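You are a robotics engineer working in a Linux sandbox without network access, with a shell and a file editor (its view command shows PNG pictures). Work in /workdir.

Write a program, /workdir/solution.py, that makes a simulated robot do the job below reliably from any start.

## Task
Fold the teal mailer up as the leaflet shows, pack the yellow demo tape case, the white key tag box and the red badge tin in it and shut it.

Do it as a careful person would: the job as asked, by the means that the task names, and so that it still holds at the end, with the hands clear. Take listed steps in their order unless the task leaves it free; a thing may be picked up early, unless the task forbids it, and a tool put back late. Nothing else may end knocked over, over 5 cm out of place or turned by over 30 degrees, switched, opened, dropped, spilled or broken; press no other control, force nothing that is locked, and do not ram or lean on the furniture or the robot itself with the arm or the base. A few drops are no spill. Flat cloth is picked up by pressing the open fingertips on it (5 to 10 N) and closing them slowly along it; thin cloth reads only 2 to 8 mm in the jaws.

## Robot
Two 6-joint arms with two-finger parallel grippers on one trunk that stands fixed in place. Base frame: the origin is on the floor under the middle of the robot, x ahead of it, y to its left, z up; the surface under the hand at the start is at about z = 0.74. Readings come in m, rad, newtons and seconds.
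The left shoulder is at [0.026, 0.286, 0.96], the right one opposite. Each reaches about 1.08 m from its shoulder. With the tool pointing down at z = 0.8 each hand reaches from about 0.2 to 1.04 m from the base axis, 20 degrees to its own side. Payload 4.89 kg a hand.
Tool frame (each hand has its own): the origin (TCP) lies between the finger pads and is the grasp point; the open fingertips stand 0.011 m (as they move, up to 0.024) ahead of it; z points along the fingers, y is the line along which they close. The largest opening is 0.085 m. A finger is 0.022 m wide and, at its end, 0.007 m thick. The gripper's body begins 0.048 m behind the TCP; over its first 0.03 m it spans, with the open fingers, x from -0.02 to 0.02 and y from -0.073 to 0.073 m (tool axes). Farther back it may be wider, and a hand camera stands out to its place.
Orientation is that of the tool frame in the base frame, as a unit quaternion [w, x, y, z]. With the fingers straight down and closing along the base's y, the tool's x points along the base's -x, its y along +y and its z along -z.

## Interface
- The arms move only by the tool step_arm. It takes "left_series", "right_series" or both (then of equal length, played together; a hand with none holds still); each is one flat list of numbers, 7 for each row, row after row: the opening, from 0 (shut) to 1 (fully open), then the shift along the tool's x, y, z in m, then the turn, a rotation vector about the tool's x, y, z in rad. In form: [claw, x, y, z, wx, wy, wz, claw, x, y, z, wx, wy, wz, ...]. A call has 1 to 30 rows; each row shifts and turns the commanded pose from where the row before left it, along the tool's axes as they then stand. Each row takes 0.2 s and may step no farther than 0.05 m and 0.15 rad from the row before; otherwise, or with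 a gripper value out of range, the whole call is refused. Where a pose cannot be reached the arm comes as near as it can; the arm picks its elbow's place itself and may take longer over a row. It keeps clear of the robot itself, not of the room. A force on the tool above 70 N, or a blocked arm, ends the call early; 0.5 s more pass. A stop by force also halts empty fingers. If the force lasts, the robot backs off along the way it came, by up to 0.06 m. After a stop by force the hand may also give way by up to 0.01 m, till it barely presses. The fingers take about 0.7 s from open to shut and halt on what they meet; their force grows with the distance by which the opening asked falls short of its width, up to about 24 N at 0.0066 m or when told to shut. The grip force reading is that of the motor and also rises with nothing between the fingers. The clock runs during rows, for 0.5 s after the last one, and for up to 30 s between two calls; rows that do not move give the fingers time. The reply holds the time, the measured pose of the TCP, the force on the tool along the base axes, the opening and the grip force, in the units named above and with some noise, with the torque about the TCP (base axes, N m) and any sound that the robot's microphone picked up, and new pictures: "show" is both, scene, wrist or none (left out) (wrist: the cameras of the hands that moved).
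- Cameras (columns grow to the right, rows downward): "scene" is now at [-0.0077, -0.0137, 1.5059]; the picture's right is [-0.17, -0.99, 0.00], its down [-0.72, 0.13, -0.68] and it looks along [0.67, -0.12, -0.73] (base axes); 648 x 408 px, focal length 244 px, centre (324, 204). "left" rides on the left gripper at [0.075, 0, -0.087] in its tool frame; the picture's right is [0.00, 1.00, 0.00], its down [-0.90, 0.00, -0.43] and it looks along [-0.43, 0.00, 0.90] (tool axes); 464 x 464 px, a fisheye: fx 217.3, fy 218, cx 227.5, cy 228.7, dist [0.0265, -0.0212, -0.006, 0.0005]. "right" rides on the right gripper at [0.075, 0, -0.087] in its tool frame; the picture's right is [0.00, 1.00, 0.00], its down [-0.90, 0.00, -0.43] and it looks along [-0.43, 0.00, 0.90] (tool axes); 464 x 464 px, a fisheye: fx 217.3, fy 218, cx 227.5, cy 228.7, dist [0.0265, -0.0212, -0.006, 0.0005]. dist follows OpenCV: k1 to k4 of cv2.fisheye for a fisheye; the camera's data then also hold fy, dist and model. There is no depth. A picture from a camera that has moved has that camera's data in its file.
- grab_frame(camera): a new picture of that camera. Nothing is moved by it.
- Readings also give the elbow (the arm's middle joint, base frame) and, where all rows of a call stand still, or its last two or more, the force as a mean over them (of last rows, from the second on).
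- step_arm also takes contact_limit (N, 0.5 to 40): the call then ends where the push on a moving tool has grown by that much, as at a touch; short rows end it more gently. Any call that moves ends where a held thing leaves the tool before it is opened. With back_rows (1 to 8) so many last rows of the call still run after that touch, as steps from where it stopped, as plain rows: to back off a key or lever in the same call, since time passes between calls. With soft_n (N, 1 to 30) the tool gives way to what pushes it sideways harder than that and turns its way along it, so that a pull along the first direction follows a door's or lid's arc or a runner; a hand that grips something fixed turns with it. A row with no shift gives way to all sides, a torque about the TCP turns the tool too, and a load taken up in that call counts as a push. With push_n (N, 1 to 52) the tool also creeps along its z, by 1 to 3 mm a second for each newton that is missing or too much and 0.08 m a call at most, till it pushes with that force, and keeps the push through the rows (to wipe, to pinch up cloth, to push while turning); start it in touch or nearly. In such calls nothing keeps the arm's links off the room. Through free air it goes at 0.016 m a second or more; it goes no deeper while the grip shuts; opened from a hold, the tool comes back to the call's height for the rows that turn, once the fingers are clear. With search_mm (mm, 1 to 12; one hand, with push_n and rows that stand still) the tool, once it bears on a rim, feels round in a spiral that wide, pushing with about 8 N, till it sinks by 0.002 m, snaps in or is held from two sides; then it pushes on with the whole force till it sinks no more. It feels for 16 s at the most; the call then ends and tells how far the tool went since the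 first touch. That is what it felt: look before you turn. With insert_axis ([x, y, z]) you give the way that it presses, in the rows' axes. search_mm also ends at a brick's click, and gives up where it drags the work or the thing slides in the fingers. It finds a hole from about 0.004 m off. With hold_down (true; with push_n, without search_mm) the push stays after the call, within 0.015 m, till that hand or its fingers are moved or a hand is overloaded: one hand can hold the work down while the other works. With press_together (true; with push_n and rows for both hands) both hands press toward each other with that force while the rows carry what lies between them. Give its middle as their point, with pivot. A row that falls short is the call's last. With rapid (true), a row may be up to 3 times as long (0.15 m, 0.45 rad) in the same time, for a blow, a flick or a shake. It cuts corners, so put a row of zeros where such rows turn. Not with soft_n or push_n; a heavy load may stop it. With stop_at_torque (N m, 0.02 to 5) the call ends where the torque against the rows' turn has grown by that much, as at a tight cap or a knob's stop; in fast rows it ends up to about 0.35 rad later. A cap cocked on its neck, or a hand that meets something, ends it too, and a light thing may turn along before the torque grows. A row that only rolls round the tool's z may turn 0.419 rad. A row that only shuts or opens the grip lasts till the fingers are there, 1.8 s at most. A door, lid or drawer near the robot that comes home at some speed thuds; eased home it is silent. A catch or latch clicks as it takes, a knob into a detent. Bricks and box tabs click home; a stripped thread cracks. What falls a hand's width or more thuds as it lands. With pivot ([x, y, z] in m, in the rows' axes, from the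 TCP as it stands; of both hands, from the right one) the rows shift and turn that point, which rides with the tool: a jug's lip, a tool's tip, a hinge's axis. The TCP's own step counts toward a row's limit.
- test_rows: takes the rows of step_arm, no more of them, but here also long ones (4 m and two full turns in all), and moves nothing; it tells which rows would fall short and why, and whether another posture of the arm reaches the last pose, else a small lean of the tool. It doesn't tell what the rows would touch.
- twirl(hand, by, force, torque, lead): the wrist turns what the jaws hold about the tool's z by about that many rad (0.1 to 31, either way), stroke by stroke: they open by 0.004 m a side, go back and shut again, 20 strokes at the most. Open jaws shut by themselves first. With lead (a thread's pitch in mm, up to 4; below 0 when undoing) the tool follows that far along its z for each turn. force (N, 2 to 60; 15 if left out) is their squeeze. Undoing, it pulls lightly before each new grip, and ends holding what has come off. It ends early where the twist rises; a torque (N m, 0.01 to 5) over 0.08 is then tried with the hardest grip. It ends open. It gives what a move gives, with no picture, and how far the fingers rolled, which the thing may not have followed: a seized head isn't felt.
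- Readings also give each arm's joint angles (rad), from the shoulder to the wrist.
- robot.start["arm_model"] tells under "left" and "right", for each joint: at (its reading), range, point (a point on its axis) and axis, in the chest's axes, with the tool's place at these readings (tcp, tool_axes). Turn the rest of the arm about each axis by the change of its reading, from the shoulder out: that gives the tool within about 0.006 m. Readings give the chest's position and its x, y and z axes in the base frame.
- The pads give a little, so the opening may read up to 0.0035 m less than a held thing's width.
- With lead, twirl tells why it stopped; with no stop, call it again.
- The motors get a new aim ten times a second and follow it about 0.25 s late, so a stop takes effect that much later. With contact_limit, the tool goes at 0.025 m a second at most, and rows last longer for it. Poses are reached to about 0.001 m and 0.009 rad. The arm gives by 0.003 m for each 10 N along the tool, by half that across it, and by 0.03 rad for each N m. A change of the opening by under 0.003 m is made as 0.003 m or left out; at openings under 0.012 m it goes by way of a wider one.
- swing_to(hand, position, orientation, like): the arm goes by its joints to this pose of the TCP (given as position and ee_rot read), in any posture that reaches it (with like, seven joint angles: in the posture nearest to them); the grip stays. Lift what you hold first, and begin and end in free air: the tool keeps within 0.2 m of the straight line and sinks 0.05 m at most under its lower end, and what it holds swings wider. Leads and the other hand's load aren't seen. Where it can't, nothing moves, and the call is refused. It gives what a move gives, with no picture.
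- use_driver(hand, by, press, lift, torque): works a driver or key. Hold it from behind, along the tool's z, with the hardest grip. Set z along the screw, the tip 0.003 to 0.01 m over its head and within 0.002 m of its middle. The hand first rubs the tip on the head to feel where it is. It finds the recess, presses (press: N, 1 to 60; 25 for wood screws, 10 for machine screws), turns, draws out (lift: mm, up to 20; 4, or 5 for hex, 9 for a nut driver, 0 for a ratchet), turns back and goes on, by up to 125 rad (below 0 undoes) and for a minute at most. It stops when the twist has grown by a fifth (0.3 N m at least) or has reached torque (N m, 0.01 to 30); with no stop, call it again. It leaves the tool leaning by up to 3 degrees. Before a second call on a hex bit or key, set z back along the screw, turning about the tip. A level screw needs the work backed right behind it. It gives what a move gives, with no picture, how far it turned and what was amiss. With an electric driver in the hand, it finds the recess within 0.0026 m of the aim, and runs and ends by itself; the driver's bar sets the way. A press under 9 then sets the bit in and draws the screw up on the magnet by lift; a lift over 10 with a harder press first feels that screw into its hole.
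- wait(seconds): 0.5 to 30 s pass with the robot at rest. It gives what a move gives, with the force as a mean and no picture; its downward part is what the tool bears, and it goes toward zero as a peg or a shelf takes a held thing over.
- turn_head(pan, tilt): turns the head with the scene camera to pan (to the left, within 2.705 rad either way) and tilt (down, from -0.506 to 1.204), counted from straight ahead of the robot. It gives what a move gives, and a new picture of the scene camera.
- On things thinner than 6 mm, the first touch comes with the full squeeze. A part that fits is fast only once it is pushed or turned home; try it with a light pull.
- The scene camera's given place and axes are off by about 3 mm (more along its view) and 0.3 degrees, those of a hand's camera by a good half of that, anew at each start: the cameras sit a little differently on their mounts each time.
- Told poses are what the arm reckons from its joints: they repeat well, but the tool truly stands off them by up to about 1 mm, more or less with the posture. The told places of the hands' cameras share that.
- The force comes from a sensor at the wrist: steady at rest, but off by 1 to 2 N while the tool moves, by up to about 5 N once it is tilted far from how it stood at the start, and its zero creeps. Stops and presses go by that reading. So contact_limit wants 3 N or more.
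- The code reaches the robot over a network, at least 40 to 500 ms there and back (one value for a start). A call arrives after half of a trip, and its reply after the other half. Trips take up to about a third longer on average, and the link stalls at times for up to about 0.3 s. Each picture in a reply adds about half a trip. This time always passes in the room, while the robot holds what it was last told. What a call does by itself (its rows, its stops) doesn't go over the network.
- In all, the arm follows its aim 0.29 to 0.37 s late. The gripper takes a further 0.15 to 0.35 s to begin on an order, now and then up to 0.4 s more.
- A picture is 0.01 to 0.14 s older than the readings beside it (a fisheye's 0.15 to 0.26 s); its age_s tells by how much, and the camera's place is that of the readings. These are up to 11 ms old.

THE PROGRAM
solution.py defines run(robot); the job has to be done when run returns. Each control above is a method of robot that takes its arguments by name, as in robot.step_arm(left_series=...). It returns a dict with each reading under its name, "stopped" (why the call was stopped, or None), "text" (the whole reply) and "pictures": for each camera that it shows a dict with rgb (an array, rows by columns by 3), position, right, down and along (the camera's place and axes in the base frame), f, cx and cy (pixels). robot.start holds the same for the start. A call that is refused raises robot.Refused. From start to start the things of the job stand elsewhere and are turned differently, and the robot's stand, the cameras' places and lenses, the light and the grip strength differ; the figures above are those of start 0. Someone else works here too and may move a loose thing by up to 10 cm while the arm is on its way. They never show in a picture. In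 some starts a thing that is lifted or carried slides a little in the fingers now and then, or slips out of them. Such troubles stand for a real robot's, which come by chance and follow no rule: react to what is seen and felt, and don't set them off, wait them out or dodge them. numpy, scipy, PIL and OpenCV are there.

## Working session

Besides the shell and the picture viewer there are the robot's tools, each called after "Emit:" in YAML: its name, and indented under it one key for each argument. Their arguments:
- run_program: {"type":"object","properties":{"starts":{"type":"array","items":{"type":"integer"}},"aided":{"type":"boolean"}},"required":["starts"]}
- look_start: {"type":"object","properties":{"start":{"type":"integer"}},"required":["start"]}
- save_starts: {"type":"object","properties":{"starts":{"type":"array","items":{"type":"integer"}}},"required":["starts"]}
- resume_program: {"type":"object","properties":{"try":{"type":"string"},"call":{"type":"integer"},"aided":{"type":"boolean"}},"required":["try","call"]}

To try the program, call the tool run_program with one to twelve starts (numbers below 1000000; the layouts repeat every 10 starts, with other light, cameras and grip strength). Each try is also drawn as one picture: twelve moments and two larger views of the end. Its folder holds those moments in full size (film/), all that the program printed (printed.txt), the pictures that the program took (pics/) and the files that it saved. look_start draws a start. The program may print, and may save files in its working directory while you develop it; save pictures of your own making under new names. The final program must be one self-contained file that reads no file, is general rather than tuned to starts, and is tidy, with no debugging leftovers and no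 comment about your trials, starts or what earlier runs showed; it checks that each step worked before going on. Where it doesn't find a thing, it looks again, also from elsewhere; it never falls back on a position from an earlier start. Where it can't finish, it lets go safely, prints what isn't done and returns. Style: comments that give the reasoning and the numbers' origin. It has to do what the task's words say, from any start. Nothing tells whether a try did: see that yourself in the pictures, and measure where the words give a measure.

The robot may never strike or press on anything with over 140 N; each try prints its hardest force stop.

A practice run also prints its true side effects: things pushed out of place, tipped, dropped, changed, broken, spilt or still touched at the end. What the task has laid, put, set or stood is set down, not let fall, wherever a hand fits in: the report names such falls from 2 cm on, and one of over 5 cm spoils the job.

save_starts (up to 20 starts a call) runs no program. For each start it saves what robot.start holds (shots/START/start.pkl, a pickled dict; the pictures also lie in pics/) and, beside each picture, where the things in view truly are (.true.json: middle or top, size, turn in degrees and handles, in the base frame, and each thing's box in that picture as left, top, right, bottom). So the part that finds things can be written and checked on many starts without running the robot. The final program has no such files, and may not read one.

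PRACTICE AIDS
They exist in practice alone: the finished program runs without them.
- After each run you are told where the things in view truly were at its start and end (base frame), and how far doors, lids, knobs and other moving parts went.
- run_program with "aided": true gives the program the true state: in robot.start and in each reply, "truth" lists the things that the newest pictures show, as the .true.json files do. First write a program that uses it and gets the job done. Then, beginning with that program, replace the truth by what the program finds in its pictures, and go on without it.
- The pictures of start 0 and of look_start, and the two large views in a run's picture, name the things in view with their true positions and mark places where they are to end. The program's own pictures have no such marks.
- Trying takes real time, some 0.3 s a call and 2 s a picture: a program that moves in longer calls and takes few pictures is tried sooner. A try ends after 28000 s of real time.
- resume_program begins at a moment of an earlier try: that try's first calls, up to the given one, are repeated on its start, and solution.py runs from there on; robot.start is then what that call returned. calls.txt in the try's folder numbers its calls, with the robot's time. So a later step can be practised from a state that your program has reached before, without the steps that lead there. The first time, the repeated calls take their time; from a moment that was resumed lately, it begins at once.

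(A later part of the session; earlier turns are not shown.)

```bash
cd /workdir && sed -n 400,722p src/d_job.py
```

```text
        self.folds.update({f'{hand.name} {part}': 90 for part in ('outer wall', 'wall top', 'inner wall')})
        self.folds.update({'front wall': 90, 'back wall': 89, 'lid': 0})
        self.inspect()

    def roll_side_wall(self, hand):
        """Ends with the jaws astride the wall, deep in the mailer and nearly shut."""
        s = hand.side
        crease = Crease((HALF_U * s, 0, CARD / 2), (s, 0, 0), UP)

        def axes(lean):
            return leaning_aside(lean, s)

        def lifting(angle):
            return crease.push(angle, 133, axes(52 - 0.08 * angle), (0, np.clip(angle - 65, -45, 0), 0))

        def finger(u, w, lean, gap):
            """The pose with the inner finger's pad at (u, w)."""
            return Pose(vec(s * (u + gap / 2 * cos(lean)), 0, w - gap / 2 * sin(lean)), axes(lean), gap)

        hand.go(*(Pose(vec(s * u, v, w), axes(52)) for u, v, w in ((275, -55, 60), (262, -55, -24), (230, -52, -24))),
                step=25)
        hand.go(*map(lifting, range(0, 91, 10)), step=10)
        hand.go(finger(82, 132, 45, 0), finger(68, 125, 42, 0), finger(52, 112, 38, 0), step=8)
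        # The jaws open about the inner finger, so that the outer one comes to stand behind the outer wall.
        hand.go(*(finger(52, 112, 38, gap) for gap in (15, 30, 45, 60, 68)), step=8, rest=2)
        hand.go(finger(39, 94, 30, 68), finger(34, 74, 20, 68), step=6)
        hand.go(finger(33, 59, 12, 66), finger(37, 45, 5, 60), finger(41, 38, 0, 56), step=5)
        # The inner finger follows the inner wall's lower edge down and outward, the outer one keeps its place.
        hand.go(*(finger(97 - gap, w, 0, gap) for gap, w in ((52, 33), (48, 28), (44, 24), (40, 20), (36, 17), (33, 15))),
                rest=2)
        hand.go(*(finger(96 - gap, w, 0, gap) for gap, w in ((28, 16), (24, 18), (20, 20), (16, 20), (12, 19))
                  for _ in range(3)))

    # ---- packing

    def contents(self):
        return [Lying(self.frame.moved(*offset), size) for offset, size in self.packed.values()]

    def walls(self):
        """The open mailer as solids: its four walls, the lid with its wings, and the flap."""
        parts = [(0, -HALF_V, (187, 3, 74)), (-WALL_U, 0, (12, 118, 74)), (WALL_U, 0, (12, 118, 74)),
                 (0, HALF_V + 3, (187, 9, 74)), (0, HALF_V + 3, (160, 9, 252))]
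        return [Lying(self.frame.moved(u, v), size) for u, v, size in parts] + [
            Lying(self.frame.moved(0, HALF_V + 3, 76), (288, 9, 105))]

    def holds(self, lying):
        """Whether a thing lies within the mailer's walls."""
        return Lying(self.frame, (170, 118, 0)).covers(lying.frame.origin)

    def level_under(self, point):
        supports = [Lying(self.frame, (170, 118, CARD)), self.board, *self.contents()]
        return max([self.frame.origin[2]] + [lying.top() for lying in supports if lying.covers(point)])

    def find(self, thing):
        """Looks for a thing where it was last seen, then round the board and the mailer."""
        hand, board = self.left, self.board.frame
        places = [self.last_seen[thing].frame.origin] if thing in self.last_seen else []
        places += [board.origin, self.frame.origin, *(board.to_base((u, v, 0)) for u, v in (
            (100, -130), (100, 130), (-150, 0)))]
        hand.go(replace(hand.pose, tip=vec(*hand.pose.tip[:2], max(HIGH - 60, hand.pose.tip[2]))))
        for x, y, _ in places:
            area, views = Frame(x, y, self.level_under(vec(x, y, 0)), -90), []
            # One slanting view cannot tell a standing case from one that lies flat; a second from above can.
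            for u, v in ((110, -110), (0, 0)):
                hand.go(Pose(vec(u, min(v, 830 - x), HIGH), tool(UP), OPEN, area))
                views += self.arms.look(hand)
            certainty, lying = thing.search(views, area, (170, 170))
            if certainty > SURE:
                # Seen from the camera, the thing slides along the line of sight as its level is put right.
                sight = lying.frame.origin - views[-1].place
                place = lying.frame.origin + sight * (self.level_under(lying.frame.origin) - area.origin[2]) / sight[2]
                self.last_seen[thing] = Lying(Frame(*place, lying.frame.yaw), lying.size)
                return views
        raise Trouble('it is not to be seen')

    def grasps(self, lying):
        """The ways to take a thing, each as the thing turned so that the jaws close along its u, and the pose.

        The jaws' links, 145 mm across when wide open, fit into the mailer only lengthwise. So the key box is taken
        by its length, which leaves the front of the mailer to the case."""
        (length, width, height), turned = lying.size, self.frame.offset(lying.frame)[3]
        if length == width:
            size, yaws = lying.size, np.arange(-120, 90, 30)
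        elif length < OPEN - 8:
            size, yaws = lying.size, turned + vec(0, 180)
        else:
            size, yaws = (width, length, height), turned + vec(90, -90)
        # Leaning gives reach, and keeps the hand's body off the upright lid.
        for lean, yaw in itertools.product((16, 28) if size[0] < 30 else (8,), sorted(wrap(yaws, -180), key=abs)):
            if -150 < yaw < 85:     # from beyond these the wrist's travel would not last to the mailer
                frame = Frame(*lying.frame.origin, self.frame.yaw + yaw)
                yield Lying(frame, size), Pose(vec(0, 0, max(4, height - 20)), leaning(lean),
                                               min(OPEN, size[0] + 24), frame)

    @staticmethod
    def clearance(pose, solids):
        points = pose.frame.to_base(pose.hull())
        return min((solid.distance(points) for solid in solids), default=np.inf)

    def choose_grasp(self, thing):
        others = [lying for other, lying in self.last_seen.items() if other is not thing and other not in self.packed]
        solids, best = self.walls() + self.contents() + others, (-np.inf,)
        for held, grasp in self.grasps(self.last_seen[thing]):
            room = min(10, *(self.clearance(grasp.backed(by), solids) for by in (0, 50, 100)))
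            if room > best[0] and self.left.reaches(grasp.backed(100), grasp):
                best = room, held, grasp
        if best[0] < 0:
            raise Trouble('the hand cannot get at it')
        return best[1:]

    def choose_spot(self, held, grasp):
        """Where to set a thing down, as an offset from the mailer's frame.

        The case stands along the front, short of where the flap comes down; the flat things are stacked behind it.
        A case that has fallen flat goes in lengthwise, against the back wall."""
        width, length, height = held.size
        yaw, depth = (-90, width) if width < 30 else (0, length)
        wish = -28 if width < 30 else 19
        places = range(round(depth / 2) - 46, 54 - round(depth / 2)) or [5]
        for v in sorted(places, key=lambda v: abs(v - wish)):
            spot = Lying(self.frame.moved(0, v, CARD, yaw), held.size)
            under = max((other for other in self.contents() if spot.overlaps(other)), key=Lying.top, default=None)
            floor = under.top() - self.frame.origin[2] if under else CARD
            hand = replace(grasp, gap=width + 9, frame=self.frame.moved(0, v, floor, yaw))
            if (floor + height < LID_HINGE and (not under or under.covers(spot.frame.origin, -4))
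                    and self.clearance(hand, self.contents()) > 2):
                return vec(0, v, floor, yaw)
        raise Trouble('there is no room for it in the mailer')

    def pack(self, thing):
        hand = self.left
        for _ in range(6):
            views = self.find(thing)
            if self.holds(lying := self.last_seen[thing]):
                self.packed[thing] = self.frame.offset(lying.frame), lying.size
                return
            try:
                if (taken := self.pick_up(thing, views)) and self.put_in(thing, *taken):
                    return
            except Slipped:
                x, y, _ = self.frame.to_base(hand.pose.tip)
                self.last_seen[thing] = Lying(Frame(x, y, 0, 0), lying.size)
                hand.gripping = False
                hand.go(hand.pose.opened(0).backed(80))
        raise Trouble('it keeps getting away')

    def pick_up(self, thing, views):
        """Returns the thing as held and the grasp, or None if it was not there to be taken."""
        hand = self.left
        self.watch_mailer()
        _, grasp = self.choose_grasp(thing)
        near = grasp.backed(95 - grasp.tip[2] / 2)
        hand.go(near.shifted(0, 0, HIGH - 40 - near.tip[2]), near)
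        certainty, lying = thing.refine(views + self.arms.look(hand), self.last_seen[thing])
        if certainty < SURE:
            return None
        self.last_seen[thing] = lying
        held, grasp = self.choose_grasp(thing)
        hand.go(grasp.backed(held.size[2] - grasp.tip[2] + 15), step=20)
        if hand.feel(grasp, 5, step=5):
            # Just short of the goal it is the support that was met; higher up, the thing itself.
            short = held.frame.from_base(self.frame.to_base(hand.pose.tip))[2] - grasp.tip[2]
            hand.go(hand.pose.backed(3))
            if short > 8:
                hand.go(hand.pose.backed(80))
                return None
        if hand.grip(held.size[0]):
            return held, grasp
        hand.release(grasp.gap)
        hand.go(hand.pose.backed(80))
        return None

    def watch_mailer(self):
        """The idle right hand keeps track of the mailer, which nothing holds during packing."""
        self.inspect(hands=[self.right])

    def put_in(self, thing, held, grasp):
        hand, offset = self.left, self.choose_spot(held, grasp)
        u, v, floor, yaw = offset

        def carrying(u, v, bottom):
            return replace(grasp, frame=self.frame.moved(u, v, bottom, yaw))

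        # The way leads round the lid's left wing, with the thing 25 mm above the walls.
        hand.go(hand.pose.shifted(0, 0, 40), step=20)
        lifted = hand.pose.shifted(0, 0, 60 - self.frame.offset(held.frame)[2])
        aside = min(-240, lifted.tip[0])
        hand.go(lifted, replace(lifted, tip=vec(aside, *lifted.tip[1:])), carrying(aside, -15, 100), step=30)
        self.watch_mailer()
        hand.go(carrying(u, min(v, 0) - 5 * (v > 0), 100), step=30)
        self.watch_mailer()
        hand.go(carrying(u, v - 4 * (v > 10), 88), step=12, rest=1)
        if not hand.feel(carrying(u, v, floor + 12), 5, step=5):
            hand.feel(carrying(u, v, floor - 8), 3)
        bottom = hand.pose.tip[2] - grasp.tip[2]
        if bottom + held.size[2] > LID_HINGE + 4:
            raise Trouble('it does not go down into the mailer')
        hand.release(held.size[0] + 9)
        hand.go(hand.pose.backed(100 - 0.6 * grasp.tip[2]), step=15)
        self.packed[thing] = offset, held.size
        return True

    # ---- the lid

    def fold_lid_panels(self):
        self.left.go(self.lookout(self.left).shifted(0, 0, 30))
        self.inspect()
        for hand in self.hands:
            holder = self.arms.other(hand)
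            if hand.gripping:
                self.leave_wall(hand)
            self.take_side_wall(holder)
            self.fold(f'{hand.name} wing', 88, 72, lambda: self.overbend_wing(hand))
        self.fold('flap', 40, 24, self.bend_flap)
        self.leave_wall(self.left)

    def overbend_wing(self, hand):
        s = hand.side
        crease, axes = Crease((82 * s, HALF_V, 118), (s, 0, 0), FRONT), leaning_aside(60, s)

        def at(angle, off=0):
            return crease.push(angle, 45, axes, off=off)

        behind = at(-5, 8)
        hand.go(Pose(vec(230 * s, 0, 150), axes), Pose(vec(210 * s, behind.tip[1], 140), axes), behind)
        hand.go(*map(at, (0, 15, 30)), step=6)
        hand.go(*map(at, (*range(45, 151, 15), 158)), step=8, rest=2)
        self.arms.wait(SET_TIME)
        hand.go(*map(at, range(143, 70, -15)), Pose(vec(150 * s, 10, 130), axes), step=10)

    @staticmethod
    def flap_crease(lid):
        return vec(0, HALF_V, LID_HINGE) + LID_DEPTH * slanted(lid)

    def bend_flap(self):
        """The flap is bent only so far that it rests at 40 degrees: its spring is what keeps the lid shut."""
        hand = self.right

        def at(angle, out=42, gap=38):
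            return Pose(self.flap_crease(0) + out * slanted(angle) + (40, 0, 0), tool(slanted(angle), vec(1, 0, 0)), gap)

        start = max(0, self.folds.get('flap', 0))
        hand.go(replace(at(0), tip=vec(200, -20, 290)), at(start, 105))
        hand.go(at(start), step=15)
        if hand.grip(CARD):
            hand.go(*map(at, np.linspace(start, 80, 17)), rest=1)
            self.arms.wait(5)
            hand.go(*map(at, range(75, 39, -5)))
            start = 40
        hand.release(30)
        hand.go(at(start, 100, 30), step=15)
        hand.go(replace(hand.pose, tip=vec(200, -30, 270)))

    def shut_lid(self):
        """Open jaws astride the corner of lid and flap hold the flap tucked in and swing the lid down.

        Their pushes on the two panels balance, so the mailer needs no holding."""
        hand, camera = self.right, vec(1, 0, 0)

        def astride(lid, flap, lean, slack=0):
            """The near finger on the flap, 45 mm from its crease, and the far finger `slack` off the lid."""
            jaws, on_lid, on_flap = outward(lean), outward(lid), outward(lid + flap)
            near = (self.flap_crease(lid) + 45 * slanted(lid + flap)
                    + on_flap * (CARD / 2 + 7.5 * max(0, jaws @ on_flap)))
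            gap = min(70, ((self.flap_crease(lid) - near) @ on_lid + CARD / 2) / (jaws @ on_lid) + slack)
            return Pose(near + jaws * gap / 2, tool(slanted(lean), camera), gap)

        def by_far_finger(place, lean, gap=78):
            return Pose(place - outward(lean) * gap / 2, tool(slanted(lean), camera), gap)

        start = astride(0, 40, 0, 14).shifted(0, 0, 25)
        hand.go(replace(start, tip=vec(200, -20, 290)), start.shifted(0, -20, 30), start)
        # The lid gives by some degrees as the flap is bent under it, far enough to pass inside the front wall.
        hand.go(*(astride(lid, flap, 0, 14) for lid, flap in ((2, 40), (5, 50), (7, 60), (8, 70), (8, 80), (8, 90),
                                                              (8, 100), (8, 108))),
                astride(9, 113, 0, 6), astride(10, 113, 0), step=6, rest=3)
        hand.go(*(astride(lid, 113, np.interp(lid, (25, 62), (0, 27))) for lid in range(14, 63, 3)), step=4, rest=1)
        # The flap's tip is now in the mailer: the near finger lets it go, and the far one takes the lid down.
        far = hand.pose.tip + outward(27) * hand.gap / 2
        hand.go(*(by_far_finger(far, 27, gap) for gap in np.linspace(hand.gap, 78, 6)), rest=2)
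        hand.go(by_far_finger(vec(0, far[1] + 3, 77), 12), step=4, rest=2)
        hand.go(hand.pose.shifted(0, 0, 70), step=12)
        self.folds['flap'] = 90
        self.fold('lid', 89, 84, self.press_lid)

    def press_lid(self):
        hand, on_lid = self.right, Pose(vec(0, -40, 92), tool(UP))
        hand.go(on_lid.shifted(0, 0, 55), on_lid)
        hand.feel(on_lid.shifted(0, 0, -24), 10)
        height = hand.pose.tip[2]
        self.arms.wait(SET_TIME)
        hand.go(on_lid, step=4)
        hand.go(on_lid.shifted(0, 0, 70))
        # The shut lid is felt at 75.5 mm; a wing or the flap caught on something would hold it higher.
        if height > 80:
            raise Trouble('something holds the lid up')

    def let_go(self):
        """Sets down what is carried, lets go of what is held and takes the hands clear."""
        for hand in self.hands:
            try:
                if hand.held > 12:
                    hand.feel(hand.pose.shifted(0, 0, -hand.pose.tip[2]), step=5)
                if hand.gripping:
                    hand.release(hand.gap + 15)
                hand.go(hand.pose.backed(70), step=15)
                hand.go(hand.pose.shifted(0, 0, max(0, HIGH - 60 - hand.pose.tip[2])))
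            except Trouble as trouble:
                print(f'The {hand.name} hand stays where it is: {trouble}.')


def run(robot):
    job = Job(robot)
    steps = job.steps()
    for number, (name, step) in enumerate(steps):
        try:
            step()
        except Trouble as trouble:
            print(f'Could not {name}: {trouble}.')
            print('Not done:', '; '.join(name for name, _ in steps[number:]))
            job.let_go()
            return
    print('The mailer is folded, packed and shut.')
```

```bash
cd /workdir && cat src/b_vision.py
```

```text
# ------------------------------------------------------------------------------------------------------ seeing

class View:
    """A picture with its camera."""

    def __init__(self, picture):
        self.lens = picture
        self.place = 1000 * vec(*picture['position'])
        self.axes = np.array([picture['right'], picture['down'], picture['along']], float)
        self.rgb = cv2.GaussianBlur(np.asarray(picture['rgb'], np.float32), (0, 0), 0.7)
        r, g, b = cv2.split(self.rgb)
        # In any light the card's green exceeds its red by 25 levels or more, and in deep shade by a third of the
        # green; on wood, mat and robot it does so by 5 at most. The map runs from +1 (card) to -1 (something else).
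        excess = g - r - 0.5 * np.maximum(np.abs(b - g) - 6, 0)
        self.teal = np.clip((excess / np.clip(g / 70, 0.35, 1) - 14) / 10, -1, 1)
        # The black hands and the fisheye's rim hide what is behind them, and so count neither way.
        hidden = (self.rgb.max(2) < np.where(np.abs(r - b) < 18, 85, 55)) & (self.teal < -0.5)
        self.known = 1 - cv2.dilate(hidden.astype(np.float32), np.ones((3, 3)))
        self.teal *= self.known

    def project(self, points):
        x, y, z = np.moveaxis((points - self.place) @ self.axes.T, -1, 0)
        radius = np.maximum(np.hypot(x, y), 1e-6)
        off_axis = np.arctan2(radius, z)
        if self.lens.get('model') == 'fisheye':
            within = np.minimum(off_axis, 1.2)     # the polynomial holds only inside the picture
            bent = off_axis * (1 + sum(k * within ** (2 * i + 2) for i, k in enumerate(self.lens['dist'])))
        else:
            bent = np.tan(np.minimum(off_axis, 1.45))
        return np.stack([self.lens['cx'] + self.lens['f'] * bent * x / radius,
                         self.lens['cy'] + self.lens.get('fy', self.lens['f']) * bent * y / radius], -1)

    def plan(self, image, frame, reach, grain):
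        """The image as seen from straight above on the frame's level: rows along v, columns along u."""
        u, v = np.meshgrid(*(np.arange(-round(r / grain), round(r / grain) + 1) * grain for r in reach))
        pixels = self.project(frame.to_base(np.stack([u, v, 0 * u], -1))).astype(np.float32)
        return cv2.remap(image, pixels, None, cv2.INTER_LINEAR)

    def mailer_cover(self, frame, faces):
        """The pixels that the mailer would cover."""
        cover = np.zeros(self.teal.shape, np.uint8)
        eye = frame.from_base(self.place)
        for outline, normal in faces:
            near_face = outline + normal * np.sign(normal @ (eye - outline[0])) * CARD / 2
            cv2.fillPoly(cover, [np.int32(16 * self.project(frame.to_base(near_face)))], 1, shift=4)
        return cover

    def solid_cover(self, points):
        """The pixels that a convex body would cover."""
        hull = cv2.convexHull(np.int32(16 * self.project(points)))
        return cv2.fillConvexPoly(np.zeros(self.teal.shape, np.uint8), hull, 1, shift=4)

    def disregard(self, lying):
        """Lets the pixels of this thing, with 8 mm round it, count neither for the card nor against it."""
        hidden = self.solid_cover(Lying(lying.frame, vec(*lying.size) + (16, 16, 8)).corners()) & (self.teal < 0)
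        self.known, self.teal = self.known * (1 - hidden), self.teal * (1 - hidden)


def total(image, cover):
    return cv2.mean(image, cover)[0] * cv2.countNonZero(cover)


def climb(score, start, steps, halvings=5):
    """The nearest maximum of score, by trying a step along each axis and halving the steps."""
    best, height, steps = vec(*start), score(vec(*start)), vec(*steps)
    for _ in range(halvings):
        for _ in range(20):
            before = height
            for step in np.vstack([np.diag(steps), -np.diag(steps)]):
                if step.any() and (there := score(best + step)) > height:
                    best, height = best + step, there
            if height == before:
                break
        steps /= 2
    return best, height


def best_of(found):
    return max(found, key=lambda scored: scored[0])


def peak(scores, frame, grain):
    """The highest score of a plan and the frame at its place."""
    _, height, _, (column, row) = cv2.minMaxLoc(scores)
    rows, columns = scores.shape
    return height, frame.moved((column - columns // 2) * grain, (row - rows // 2) * grain)


def search_shape(seen, middle, grain, outlines, yaws):
    """The frame in which these outlines cover most of what a plan shows."""
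    half, found = int(np.linalg.norm(np.vstack(outlines)[:, :2], axis=1).max() / grain) + 1, []
    for yaw in yaws:
        shape = np.zeros((2 * half + 1, 2 * half + 1), np.float32)
        for outline in outlines:
            cv2.fillPoly(shape, [np.int32(np.round((outline @ turn(yaw).T)[:, :2] / grain + half))], 1)
        height, frame = peak(cv2.filter2D(seen, -1, shape, borderType=cv2.BORDER_CONSTANT), middle, grain)
        found.append((height / shape.sum(), frame.moved(0, 0, yaw=yaw)))
    return best_of(found)[1]


def search_blank(views, level):
    """Roughly where the flat blank lies, anywhere in reach and at any turn."""
    grain, middle = 6, Frame(750, 0, level, 0)
    seen = sum(view.plan(view.teal, middle, (480, 750), grain) for view in views)
    return search_shape(seen, middle, grain, list(OUTLINES.values()), range(-180, 180, 4))


def mailer_score(views, frame, folds):
    faces = mailer_faces(folds)
    return sum(total(view.teal, view.mailer_cover(frame, faces)) for view in views)


def mailer_match(views, frame, folds):
    """How much of the card in view, on and close round the mailer's outline, agrees with it: 0 to 1."""
    faces, both, either = mailer_faces(folds), 0, 200    # a few pixels prove nothing
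    for view in views:
        cover = view.mailer_cover(frame, faces)
        teal = (view.teal > 0) & (cv2.dilate(cover, np.ones((25, 25))) > 0)
        cover = (cover > 0) & (view.known > 0)
        both, either = both + np.sum(teal & cover), either + np.sum(teal | cover)
    return both / either


def fit_mailer(views, frame, folds, loose=()):
    """Shifts and turns the mailer, and bends its loose creases, till its outline covers the card best.

    A panel that lies in front of other card leaves no mark on the outline. So each degree by which a crease
    departs from its expected angle has to be paid for with a pixel of evidence."""
    def apply(x):
        return frame.moved(x[0], x[1], 0, x[2]), {**folds, **{name: folds[name] + by for name, by in zip(loose, x[3:])}}

    def score(x):
        return mailer_score(views, *apply(x)) - np.abs(x[3:]).sum()

    steps = [8, 8, 3] + [8] * len(loose)
    best, _ = climb(score, np.zeros(len(steps)), steps)
    # A crease that has not folded at all is too far from its expected angle to be found by climbing.
    for axis, name in enumerate(loose, 3):
        jump = max((np.r_[best[:axis], angle - folds[name], best[axis + 1:]] for angle in range(0, 100, 10)), key=score)
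        if score(jump) > score(best):
            best, _ = climb(score, jump, steps)
    return apply(best)


def find_table_edge(view, level):
    """A frame on the table's near edge with v pointing onto the table, or None.

    The camera has to be over the table, so that the top is seen straight against the darker floor."""
    grain, found = 1.5, []
    light = np.log(view.rgb[..., 1] + 10)
    usable = cv2.erode(np.float32(view.teal < 0), np.ones((7, 7)))
    for yaw in np.arange(-98, -81.9, 0.5):
        middle = Frame(view.place[0] - 150, view.place[1], level, yaw)
        plan, valid = (view.plan(image, middle, (330, 160), grain) for image in (light, usable))
        # Each column has one vote at most: the top is lighter than the floor by 30 % or more.
        beyond, before = np.roll(plan, -2, 0), np.roll(plan, 2, 0)
        is_top = beyond > np.percentile(plan, 90) - 0.3
        step = np.clip((beyond - before) / 0.3, 0, 1) * is_top * (valid > 0.99)
        votes = cv2.GaussianBlur(step[3:-3].sum(1, keepdims=True), (1, 0), 0, sigmaY=1.5) * grain
        found.append(peak(votes, middle, grain))
    length, frame = best_of(found)
    return frame if length > 150 else None


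def patch(image, width, height, du=0, dv=0):
    """The mean of a plan over a rectangle that stands off from each pixel by (du, dv); all in pixels."""
    mean = cv2.blur(image, (int(width) | 1, int(height) | 1))
    return np.roll(mean, (-round(dv), -round(du)), (0, 1))


def rims(plan, size, grain, band):
    """The plan's means just inside and just outside a rectangle centred on each pixel.

    The sides come in the order -u, -v, +u, +v."""
    a, b, band = size[0] / grain, size[1] / grain, band / grain
    inside, outside = [], []
    for sign in (-1, 1):
        for means, off in ((inside, -band), (outside, band)):
            means.append(patch(plan, band, 0.8 * b, du=sign * (a / 2 + off)))
            means.append(patch(plan, 0.8 * a, band, dv=sign * (b / 2 + off)))
    return np.array(inside), np.array(outside)


def find_board(view, near):
    """The order board under the frame `near`: a grey mat that is bluer than the table round it. Or None.

    Things may hide its far end, so only its near two thirds are matched."""
    grain, part, found = 2, (BOARD[0], 170), []
    r, _, b = cv2.split(view.rgb)
    grey = np.where(view.teal < 0, np.clip((b - r) / (b + r + 20), -0.14, 0.05), -0.14)
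    for yaw in range(-8, 9, 2):
        middle = near.moved(0, -40, BOARD[2], yaw)
        inside, outside = rims(view.plan(grey, middle, (170, 220), grain), part, grain, 7)
        steps = np.clip(inside - outside, 0, 0.1)[:3]
        found.append(peak(np.cbrt(steps.prod(0))[50:-50, 45:-45], middle, grain))
    height, frame = best_of(found)
    return Lying(frame.moved(0, (BOARD[1] - part[1]) / 2, -BOARD[2]), BOARD) if height > 0.015 else None


class Coloured:
    """A thing that is found by its colour.

    bodies maps each extent that it can lie with to the points that span its coloured part; fill is the share
    of that part that labels and glare leave coloured."""

    def __init__(self, name, colour, bodies, fill):
        self.name, self.colour, self.bodies, self.fill = name, colour, bodies, fill

    def mask(self, view):
        """Without specks and lines, such as the fringes of other things, or leads."""
        return cv2.morphologyEx(np.float32(self.colour(*cv2.split(view.rgb))), cv2.MORPH_OPEN, np.ones((3, 3)))

    def cover(self, view, lying):
        return view.solid_cover(lying.frame.to_base(self.bodies[lying.size]))

    def fit(self, views, lying):
        gains = [np.where(self.mask(view), 1, -0.3 * view.known).astype(np.float32) for view in views]

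        def moved(x):
            return Lying(lying.frame.moved(x[0], x[1], 0, x[2]), lying.size)

        def score(x):
            return sum(total(gain, self.cover(view, moved(x))) for view, gain in zip(views, gains))

        x, height = max((climb(score, (0, 0, yaw), (6, 6, 6)) for yaw in (0, -12, 12)), key=lambda f: f[1])
        return height, moved(x)

    def certainty(self, views, lying):
        """1 where the outline is filled with the colour, and none of it lies just outside."""
        within = around = room = 0
        for view in views:
            mask, cover = self.mask(view), self.cover(view, lying)
            rim = max(5, int(np.sqrt(cover.sum()) / 2))
            within += np.sum(mask * cv2.dilate(cover, np.ones((3, 3))))
            around += np.sum(mask * cv2.dilate(cover, np.ones((rim, rim))))
            room += np.sum(cover * view.known)
        return within / (max(around, self.fill * room) + 20)     # a few pixels prove nothing

    def search(self, views, area, reach):
        """Where the thing is, its outline has the colour at each of its heights and in each view."""
        grain, masks, found = 3, [self.mask(view) for view in views], []
        for size, body in self.bodies.items():
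            seen = sum(view.plan(mask, area.moved(0, 0, height), reach, grain)
                       for view, mask in zip(views, masks) for height in np.linspace(body[0, 2], size[2], 5))
            seen -= cv2.GaussianBlur(seen, (0, 0), 50 / grain)      # wide patches, such as the floor, don't count
            rough = search_shape(seen, area, grain, [body[body[:, 2] == size[2]]], range(-90, 90, 6))
            found.append(self.fit(views, Lying(rough, size)))
        _, lying = best_of(found)
        return self.certainty(views, lying), lying

    def refine(self, views, lying):
        """The last view decides; the others settle what cannot be seen in it."""
        _, lying = self.fit(views, lying)
        return self.certainty(views[-1:], lying), lying


def yellow(r, g, b):
    """Glare pales the case almost to the table's tone, so it is told by its hue against that of the wood."""
    wood = (g > np.percentile(g, 60)) & (r > b + 12) & (r < 250)
    hue = np.median((g - b)[wood]) / max(5, np.median((r - g)[wood])) if wood.any() else 1
    overexposed = 1.5 * np.maximum(r - 248, 0)      # red is cut off first, which turns wood yellow
    return (g - b > (hue + 0.2) * (r - g) + 5 + overexposed) & (r > g - 2)


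def red(r, g, b):
    """Even in glare the tin's lid scores 38 by this measure; table and board score 10 at most."""
    return r - g - 1.5 * np.abs(g - b) > 25


def prism(outline, bottom, top):
    return np.array([(x, y, z) for z in (bottom, top) for x, y in outline])


def block(length, width, height):
    return prism(densely(vec((-1, -1), (1, -1), (1, 1), (-1, 1)) * (length, width) / 2, 30), 0, height)


class White:
    """The key box. White is hard to tell from a bright table, so it is found by the look of its top."""
    name = 'white key tag box'

    @staticmethod
    def scores(plan, size, grain):
        """How much a rectangle round each pixel looks like that top: 1 for a clear case.

        It has a step on every side, within them an even, colourless and bright margin, and dark lettering."""
        inside, outside = rims(plan, size, grain, 2.5)
        white = inside.mean(0)
        steps = np.sqrt(np.clip(np.linalg.norm(inside - outside, axis=-1) / 45, 0, 1)).mean(0)
        uneven = np.linalg.norm(inside - white, axis=-1).mean(0) / 45
        tinted = np.clip(white.max(-1) - white.min(-1) - 18, 0, None) / 30
        dull = np.clip(outside[..., 2].mean(0) + 12 - white[..., 2], 0, None) / 30
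        lettering = np.clip((white - patch(plan, 36 / grain, 6 / grain))[..., 1] / 15, 0, 1)
        return steps - uneven - tinted - dull + 0.2 * lettering

    def scan(self, view, lying, reach, grain, yaws):
        found, size, cut = [], lying.size, int(45 / grain)
        for yaw in yaws:
            top = lying.frame.moved(0, 0, size[2], yaw)
            scores = self.scores(view.plan(view.rgb, top, (reach + 45, reach + 45), grain), size, grain)
            score, frame = peak(scores[cut:-cut, cut:-cut], top, grain)
            found.append((score, Lying(frame.moved(0, 0, -size[2]), size)))
        return best_of(found)

    def search(self, views, area, reach):
        on_side = KEY_BOX[0], KEY_BOX[2], KEY_BOX[1]
        found = []
        for view, (size, doubt) in itertools.product(views, ((KEY_BOX, 0), (on_side, 0.15))):
            rough = self.scan(view, Lying(area, size), max(reach), 2.5, range(-90, 90, 7))[1]
            score, lying = self.refine([view], rough)
            found.append((score - doubt, lying))
        return best_of(found)

    def refine(self, views, lying):
        return self.scan(views[-1], lying, 10, 0.5, range(-7, 8))


# The case stands on its edge, or lies flat after a fall. Only the tin's lid, its upper half, is red.
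THINGS = (Coloured('yellow demo tape case', yellow,
                   {size: block(*size) for size in (CASE, (CASE[0], CASE[2], CASE[1]))}, fill=0.45),
          White(),
          Coloured('red badge tin', red,
                   {TIN: prism([TIN[0] / 2 * vec(cos(a), sin(a)) for a in range(0, 360, 15)], TIN[2] / 2, TIN[2])},
                   fill=0.75))
```

```bash
cd /workdir && cat src/z_dev.py; cat resume.sh build.sh; cat /tmp/t2.py; sed -n 245,305p steps.py
```

```text
# ======================= DEV ONLY =======================
import time, builtins, traceback
np.set_printoptions(precision=1, suppress=True, linewidth=200)
def log(*a):
    with open('log.txt', 'a') as f: builtins.print(*a, file=f)
SHORT={'teal mailer ':'','right ':'R','left ':'L','front ':'F','back ':'B','outer wall':'out','inner wall':'in','wall top':'top','lid wing':'wing','tuck flap':'flap'}
def short(n):
    for k, v in SHORT.items(): n = n.replace(k, v)
    return n
class Spy:
    def __init__(s, r):
        s.r, s.start, s.Refused, s.T, s.n, s.job = r, r.start, r.Refused, {}, 0, None
        s.take(r.start)
        if 'arm_model' not in s.start: s.start = {**s.start, 'arm_model': {h: {'point': [[0, 0, 0]]} for h in SIDES}}
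    def take(s, r):
        for t in r.get('truth') or []:
            o = s.T.get(t['name'])
            if o and 'centre' in t and 'now' not in t and np.linalg.norm(vec(*o['centre']) - t['centre']) > 0.012 and 'mailer ' not in t['name']:
                log('     ~ truth', t['name'], 1000 * vec(*o['centre']), '->', 1000 * vec(*t['centre']), t['yaw'], 'tilt', t.get('tilt'))
            s.T[t['name']] = t
    def __getattr__(s, k):
        def f(**kw):
            r = getattr(s.r, k)(**kw); s.n += 1; s.take(r)
            extra = ' ; '.join(l for l in r['text'].split('\n') if not l.startswith(('left_', 'right_', 'clock', 'chest', 'head pan', 'left joints allow', 'right joints allow')))
            extra = extra.replace('the force on the tool changed by as much as was asked', 'TOUCH')
            extra = re.sub(r'; the commanded pose.*', '', extra)
            if k == 'grab_frame':
                import json
                with open('truth.txt', 'a') as f: f.write(json.dumps({'n': s.n, 'pos': [float(x) for x in r['pictures'][kw['camera']]['position']], 'T': s.T}) + '\n')
            if k == 'test_rows' and s.show_tests: log('#%d test_rows' % s.n, {a: b for a, b in r.items() if a != 'text'}, r['text'][:400]); s.show_tests -= 1
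            if k == 'step_arm' and s.job:
                o = []
                for h in s.job.hands:
                    if h.name + '_series' in kw:
                        q = r[h.name + '_ee_rot']; R = Rotation.from_quat([*q[1:], q[0]]).as_matrix(); g = 1000 * r[h.name + '_finger_gap']
                        tip = s.job.frame.from_base(1000 * vec(*r[h.name + '_position']) + R[:, 2] * tip_ahead(min(g, 85)))
                        o.append('%s %s F %s%s' % (h.name[0], tip, vec(*r[h.name + '_contact_force']) @ s.job.frame.axes, ' gap %.1f' % g if g > .5 else ''))
                log('#%d t%.0f' % (s.n, r['clock']), ' | '.join(o), extra[:130])
                if s.verbose and (f := truth_frame(s)):
                    m = s.T['teal mailer']
                    log('        ', ', '.join('%s %.0f' % (short(n), t['now']) for n, t in sorted(s.T.items()) if 'now' in t and any(w in n for w in s.verbose)),
                        'box', s.job.frame.from_base(1000 * vec(*m['centre'])), 'yaw', m['yaw'], 'tilt', m.get('tilt'))
            elif 'heard' in extra: log('#%d' % s.n, k, extra[:100])
            return r
        return f
    show_tests = 0; verbose = ()
def truth_frame(spy, name='teal mailer'):
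    t = spy.T.get(name)
    return t and Frame(*(1000 * vec(*t['centre'][:2])), 740, t['yaw'])
def spy_on(job, spy):
    spy.job = job
    def err(f):
        t = truth_frame(spy)
        return t.offset(f) if t else vec(*f.origin, f.yaw)
    def wrapm(name, after):
        old = getattr(job, name)
        def new(*a, **k):
            t = time.process_time(); r = old(*a, **k); after(r, a, time.process_time() - t); return r
        setattr(job, name, new)
    seen = {}
    g = globals(); old_match = g['mailer_match']
    def match(views, frame, folds):
        seen['m'] = old_match(views, frame, folds); seen['f'] = frame; seen['folds'] = folds; return seen['m']
    g['mailer_match'] = match
    def mail(tag):
        def after(r, a, dt):
            tr = {short(n): t['now'] for n, t in spy.T.items() if 'now' in t}
            names = {'back wall', 'lid', *(a[1] if tag == 'mailer' else ())}
            log('  V #%d' % spy.n, tag, r, 'match %.2f' % seen['m'], 'seen err', err(seen['f']), 'used', err(job.frame),
                ', '.join('%s %.0f/%s' % (short(n), seen['folds'][n], tr.get(short(n))) for n in names if n in seen['folds']), '%.1fs' % dt)
        return after
    wrapm('blank_in', mail('blank')); wrapm('blank_stayed', mail('stayed')); wrapm('mailer_in', mail('mailer'))
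    def sv(r, a, dt):
        b = spy.T.get('order board')
        log('  V survey edge', job.edge.origin, job.edge.yaw, 'board', job.board.frame.origin, job.board.frame.yaw, 'true', b and 1000 * vec(*b['centre']), 'work', job.work_spot.origin)
    wrapm('survey', sv)
    for th in THINGS:
        for m in ('search', 'refine'):
            def mk(th=th, m=m, old=getattr(th, m)):
                def new(views, *a):
                    depth[0] += 1; t0 = time.process_time(); q, l = old(views, *a); depth[0] -= 1
                    t = spy.T.get(th.name)
                    if not depth[0]:
                        e = np.r_[l.frame.origin + (0, 0, l.size[2] / 2) - 1000 * vec(*t['centre']), wrap(l.frame.yaw - t['yaw'], -90, 180) * ('tin' not in th.name)] if t else l.frame.origin
                        log('  V #%d' % spy.n, m, th.name, '%.2f' % q, 'err', e, l.size, 'tilt', t and t.get('tilt'), '%.1fs' % (time.process_time() - t0))
                    return q, l
                return new
            setattr(th, m, mk())
    def state(r, a, dt):
        f = truth_frame(spy)
        if f: log('  S', ', '.join('%s %.0f' % (short(n), t['now']) for n, t in sorted(spy.T.items()) if 'now' in t and abs(t['now']) > 2),
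            [(n.split()[-1], f.from_base(1000 * vec(*t['centre'])).round().tolist(), round(t['yaw'] - f.yaw), t.get('tilt')) for n, t in spy.T.items() if any(n == x.name for x in THINGS) and 'right outer wall' in job.folds])
    for n in ('fold_end_walls', 'fold_ears', 'lock_side_wall', 'pack', 'fold_lid_panels', 'shut_lid'): wrapm(n, state)
depth = [0]
real_run, RealJob = run, Job
def run(robot):
    spy = Spy(robot)
    class DevJob(RealJob):
        def __init__(s, r):
            RealJob.__init__(s, r); spy_on(s, spy)
        def steps(s):
            out = dev_steps(s, spy) or RealJob.steps(s)
            def mk(n, f):
                def g():
                    log('==', n); dump(s, spy, n)
                    try: f()
                    except Exception as e: log('EXC', repr(e), [(t.name, t.lineno) for t in traceback.extract_tb(e.__traceback__)]); raise
                return g
            return [(n, mk(n, f)) for n, f in out]
    globals()['Job'] = DevJob
    real_run(spy)
def plain(x):
    if isinstance(x, Frame): return 'Frame(%r,%r,%r,%r)' % (*map(float, x.origin), float(x.yaw))
    if isinstance(x, Lying): return 'Lying(%s,%s)' % (plain(x.frame), plain(x.size))
    if isinstance(x, np.ndarray): return 'np.array(%r)' % x.tolist()
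    if isinstance(x, dict): return '{%s}' % ','.join('%s:%s' % (plain(k), plain(v)) for k, v in x.items())
    if isinstance(x, (tuple, list)): return '(%s)' % ''.join(plain(v) + ',' for v in x)
    if isinstance(x, np.generic): return repr(x.item())
    if any(x is t for t in THINGS): return 'THINGS[%d]' % THINGS.index(x)
    return repr(x)
def dump(job, spy, name):
    st = {'job': {k: v for k, v in vars(job).items() if k not in ('arms', 'hands', 'left', 'right') and not callable(v)}, 'frame': job.frame,
          'hands': [{k: v for k, v in vars(h).items() if k != 'arms'} for h in job.hands]}
    with open('state.txt', 'a') as f: f.write('%d|%s|%s\n' % (spy.n, name, plain(st)))
def restore(job, spy, n, name, st):
    vars(job).update(st['job']); job.arms.frame = st['frame']; spy.n = n
    for h, d in zip(job.hands, st['hands']): vars(h).update(d)
    steps = RealJob.steps(job)
    return steps[[x[0] for x in steps].index(name):]
def dev_steps(job, spy): return None
#!/bin/bash
# resume.sh RUN 'step words' : builds a dev solution that goes on from that step; prints the call number
cd /workdir; L=$(grep "^[0-9]*|[^|]*$2" runs/$1*/state.txt | tail -1); IFS='|' read n name st <<< "$L"
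echo "def dev_steps(job, spy): return restore(job, spy, $n, '$name', $st)" > /tmp/tail.py; [ -n "$3" ] && cat $3 >> /tmp/tail.py
./build.sh dev /tmp/tail.py; echo call $n
#!/bin/bash
# build.sh            final file;  build.sh dev [tail.py]   with logging (and a dev_steps override)
cd /workdir; cat src/a_model.py src/b_vision.py src/c_motion.py src/d_job.py > solution.py
[ "$1" = dev ] && cat src/z_dev.py $2 >> solution.py
python3 -m py_compile solution.py && wc -l solution.py
_steps = dev_steps
def dev_steps(job, spy):
    out = _steps(job, spy); spy.verbose = ('lid', 'flap')
    old = job.right.go
    def go(*path, **k):
        for i in range(0, len(path), 4): old(*path[i:i + 4], **k)
        if 380 < spy.n < 402: spy.grab_frame(camera='left')
    job.right.go = go
    job.press_lid = lambda: None
    return [('look', lambda: job.left.go(Pose(vec(-260, 20, 60), tool((-1, 0, 0.6), UP))))] + out
    g.go(**{h:[((su*200,-20,290),P(0,0)[1],0.45),P(0,0,105,0.45)]})
    g.go(**{h:[P(0,0,42,0.45)]},step=15)
    g.go(**{h:[P(0,0)]},still=4); g.look(['scene'],only=['flap','lid'])
    g.go(**{h:[P(0,f) for f in range(5,top+1,5)]},still=1); g.look(['scene'],only=['flap','lid'])
    g.r.wait(seconds=4)
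    g.go(**{h:[P(0,f) for f in range(top-5,39,-5)]})
    g.go(**{h:[P(0,40,42,0.35)]},still=3)
    g.go(**{h:[P(0,40,100,0.35)]},step=15); g.look(['scene'],only=['flap','lid'])
def straddle(su,l,f,lean,r=45,slack=0,up=0):
    """near finger on the flap r from its crease, far finger `slack` off the lid"""
    R=aim(along(lean),(su,0,0)); y=outer(lean); n=outer(l+f)
    a=corner(l)+r*along(l+f)+1.4*n
    if y@n>0: a=a+n*7.5*(y@n)
    m=outer(l); gap=min(70,((corner(l)+1.4*m-a)@m)/(y@m)+slack)
    return (a+y*gap/2+[0,0,up],R,gap/85)
def lid_path(su):
    S=lambda *a,**k: straddle(su,*a,**k)
    bend=[S(l,f,0,slack=14) for l,f in ((2,40),(5,50),(7,60),(8,70),(8,80),(8,90),(8,100),(8,108))]+[S(9,113,0,slack=6),S(10,113,0)]
    close=[S(l,113,np.interp(l,(10,25,62),(0,0,27))) for l in range(14,63,3)]
    return S(0,40,0,slack=14,up=25),bend,close
def lid(g,h):
    o='left' if h=='right' else 'right'; su=SU(h); start,bend,close=lid_path(su); L=lambda: g.look(['scene',h],only=['flap','lid','Rwing','Lwing'])
    off_wall(g,o)
    g.go(**{h:[(start[0]+[0,-20,30],start[1],start[2]),start]})
    g.go(**{h:bend[:5]},step=6,still=1); L()
    g.go(**{h:bend[5:]},step=6,still=3); L()
    g.go(**{h:close[:6]},step=5,still=1); L()
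    g.go(**{h:close[6:13]},step=5,still=1); L()
    g.go(**{h:close[13:]},step=4,still=1); L()
    p,R,op=close[-1]; b=p+outer(27)*op*85/2
    def far(b,lean,gap=78): return (b-outer(lean)*gap/2,aim(along(lean),(su,0,0)),gap/85)
    g.go(**{h:[far(b,27,x) for x in np.linspace(op*85,78,6)]},still=2); L()
    g.go(**{h:[far(A([0,b[1]+3,77]),12)]},step=4,still=2); L()
    p=g.tip(h,1); R=aim((0,0,1),FRONT)
    g.go(**{h:[(p+[0,0,15],g.Rb(h)),(p+[0,0,70],g.Rb(h))]},step=12); L()
    g.go(**{h:[((0,-40,130),R,0),((0,-40,90),R,0)]})
    g.go(**{h:[((0,-40,68),R,0)]},step=2,contact_limit=10); L()
    g.r.wait(seconds=6); L()
    g.go(**{h:[((0,-40,85),R,0)]},step=4)
    g.go(**{h:[((0,-40,170),R,0)]}); L()
    g.r.wait(seconds=20); L()
```

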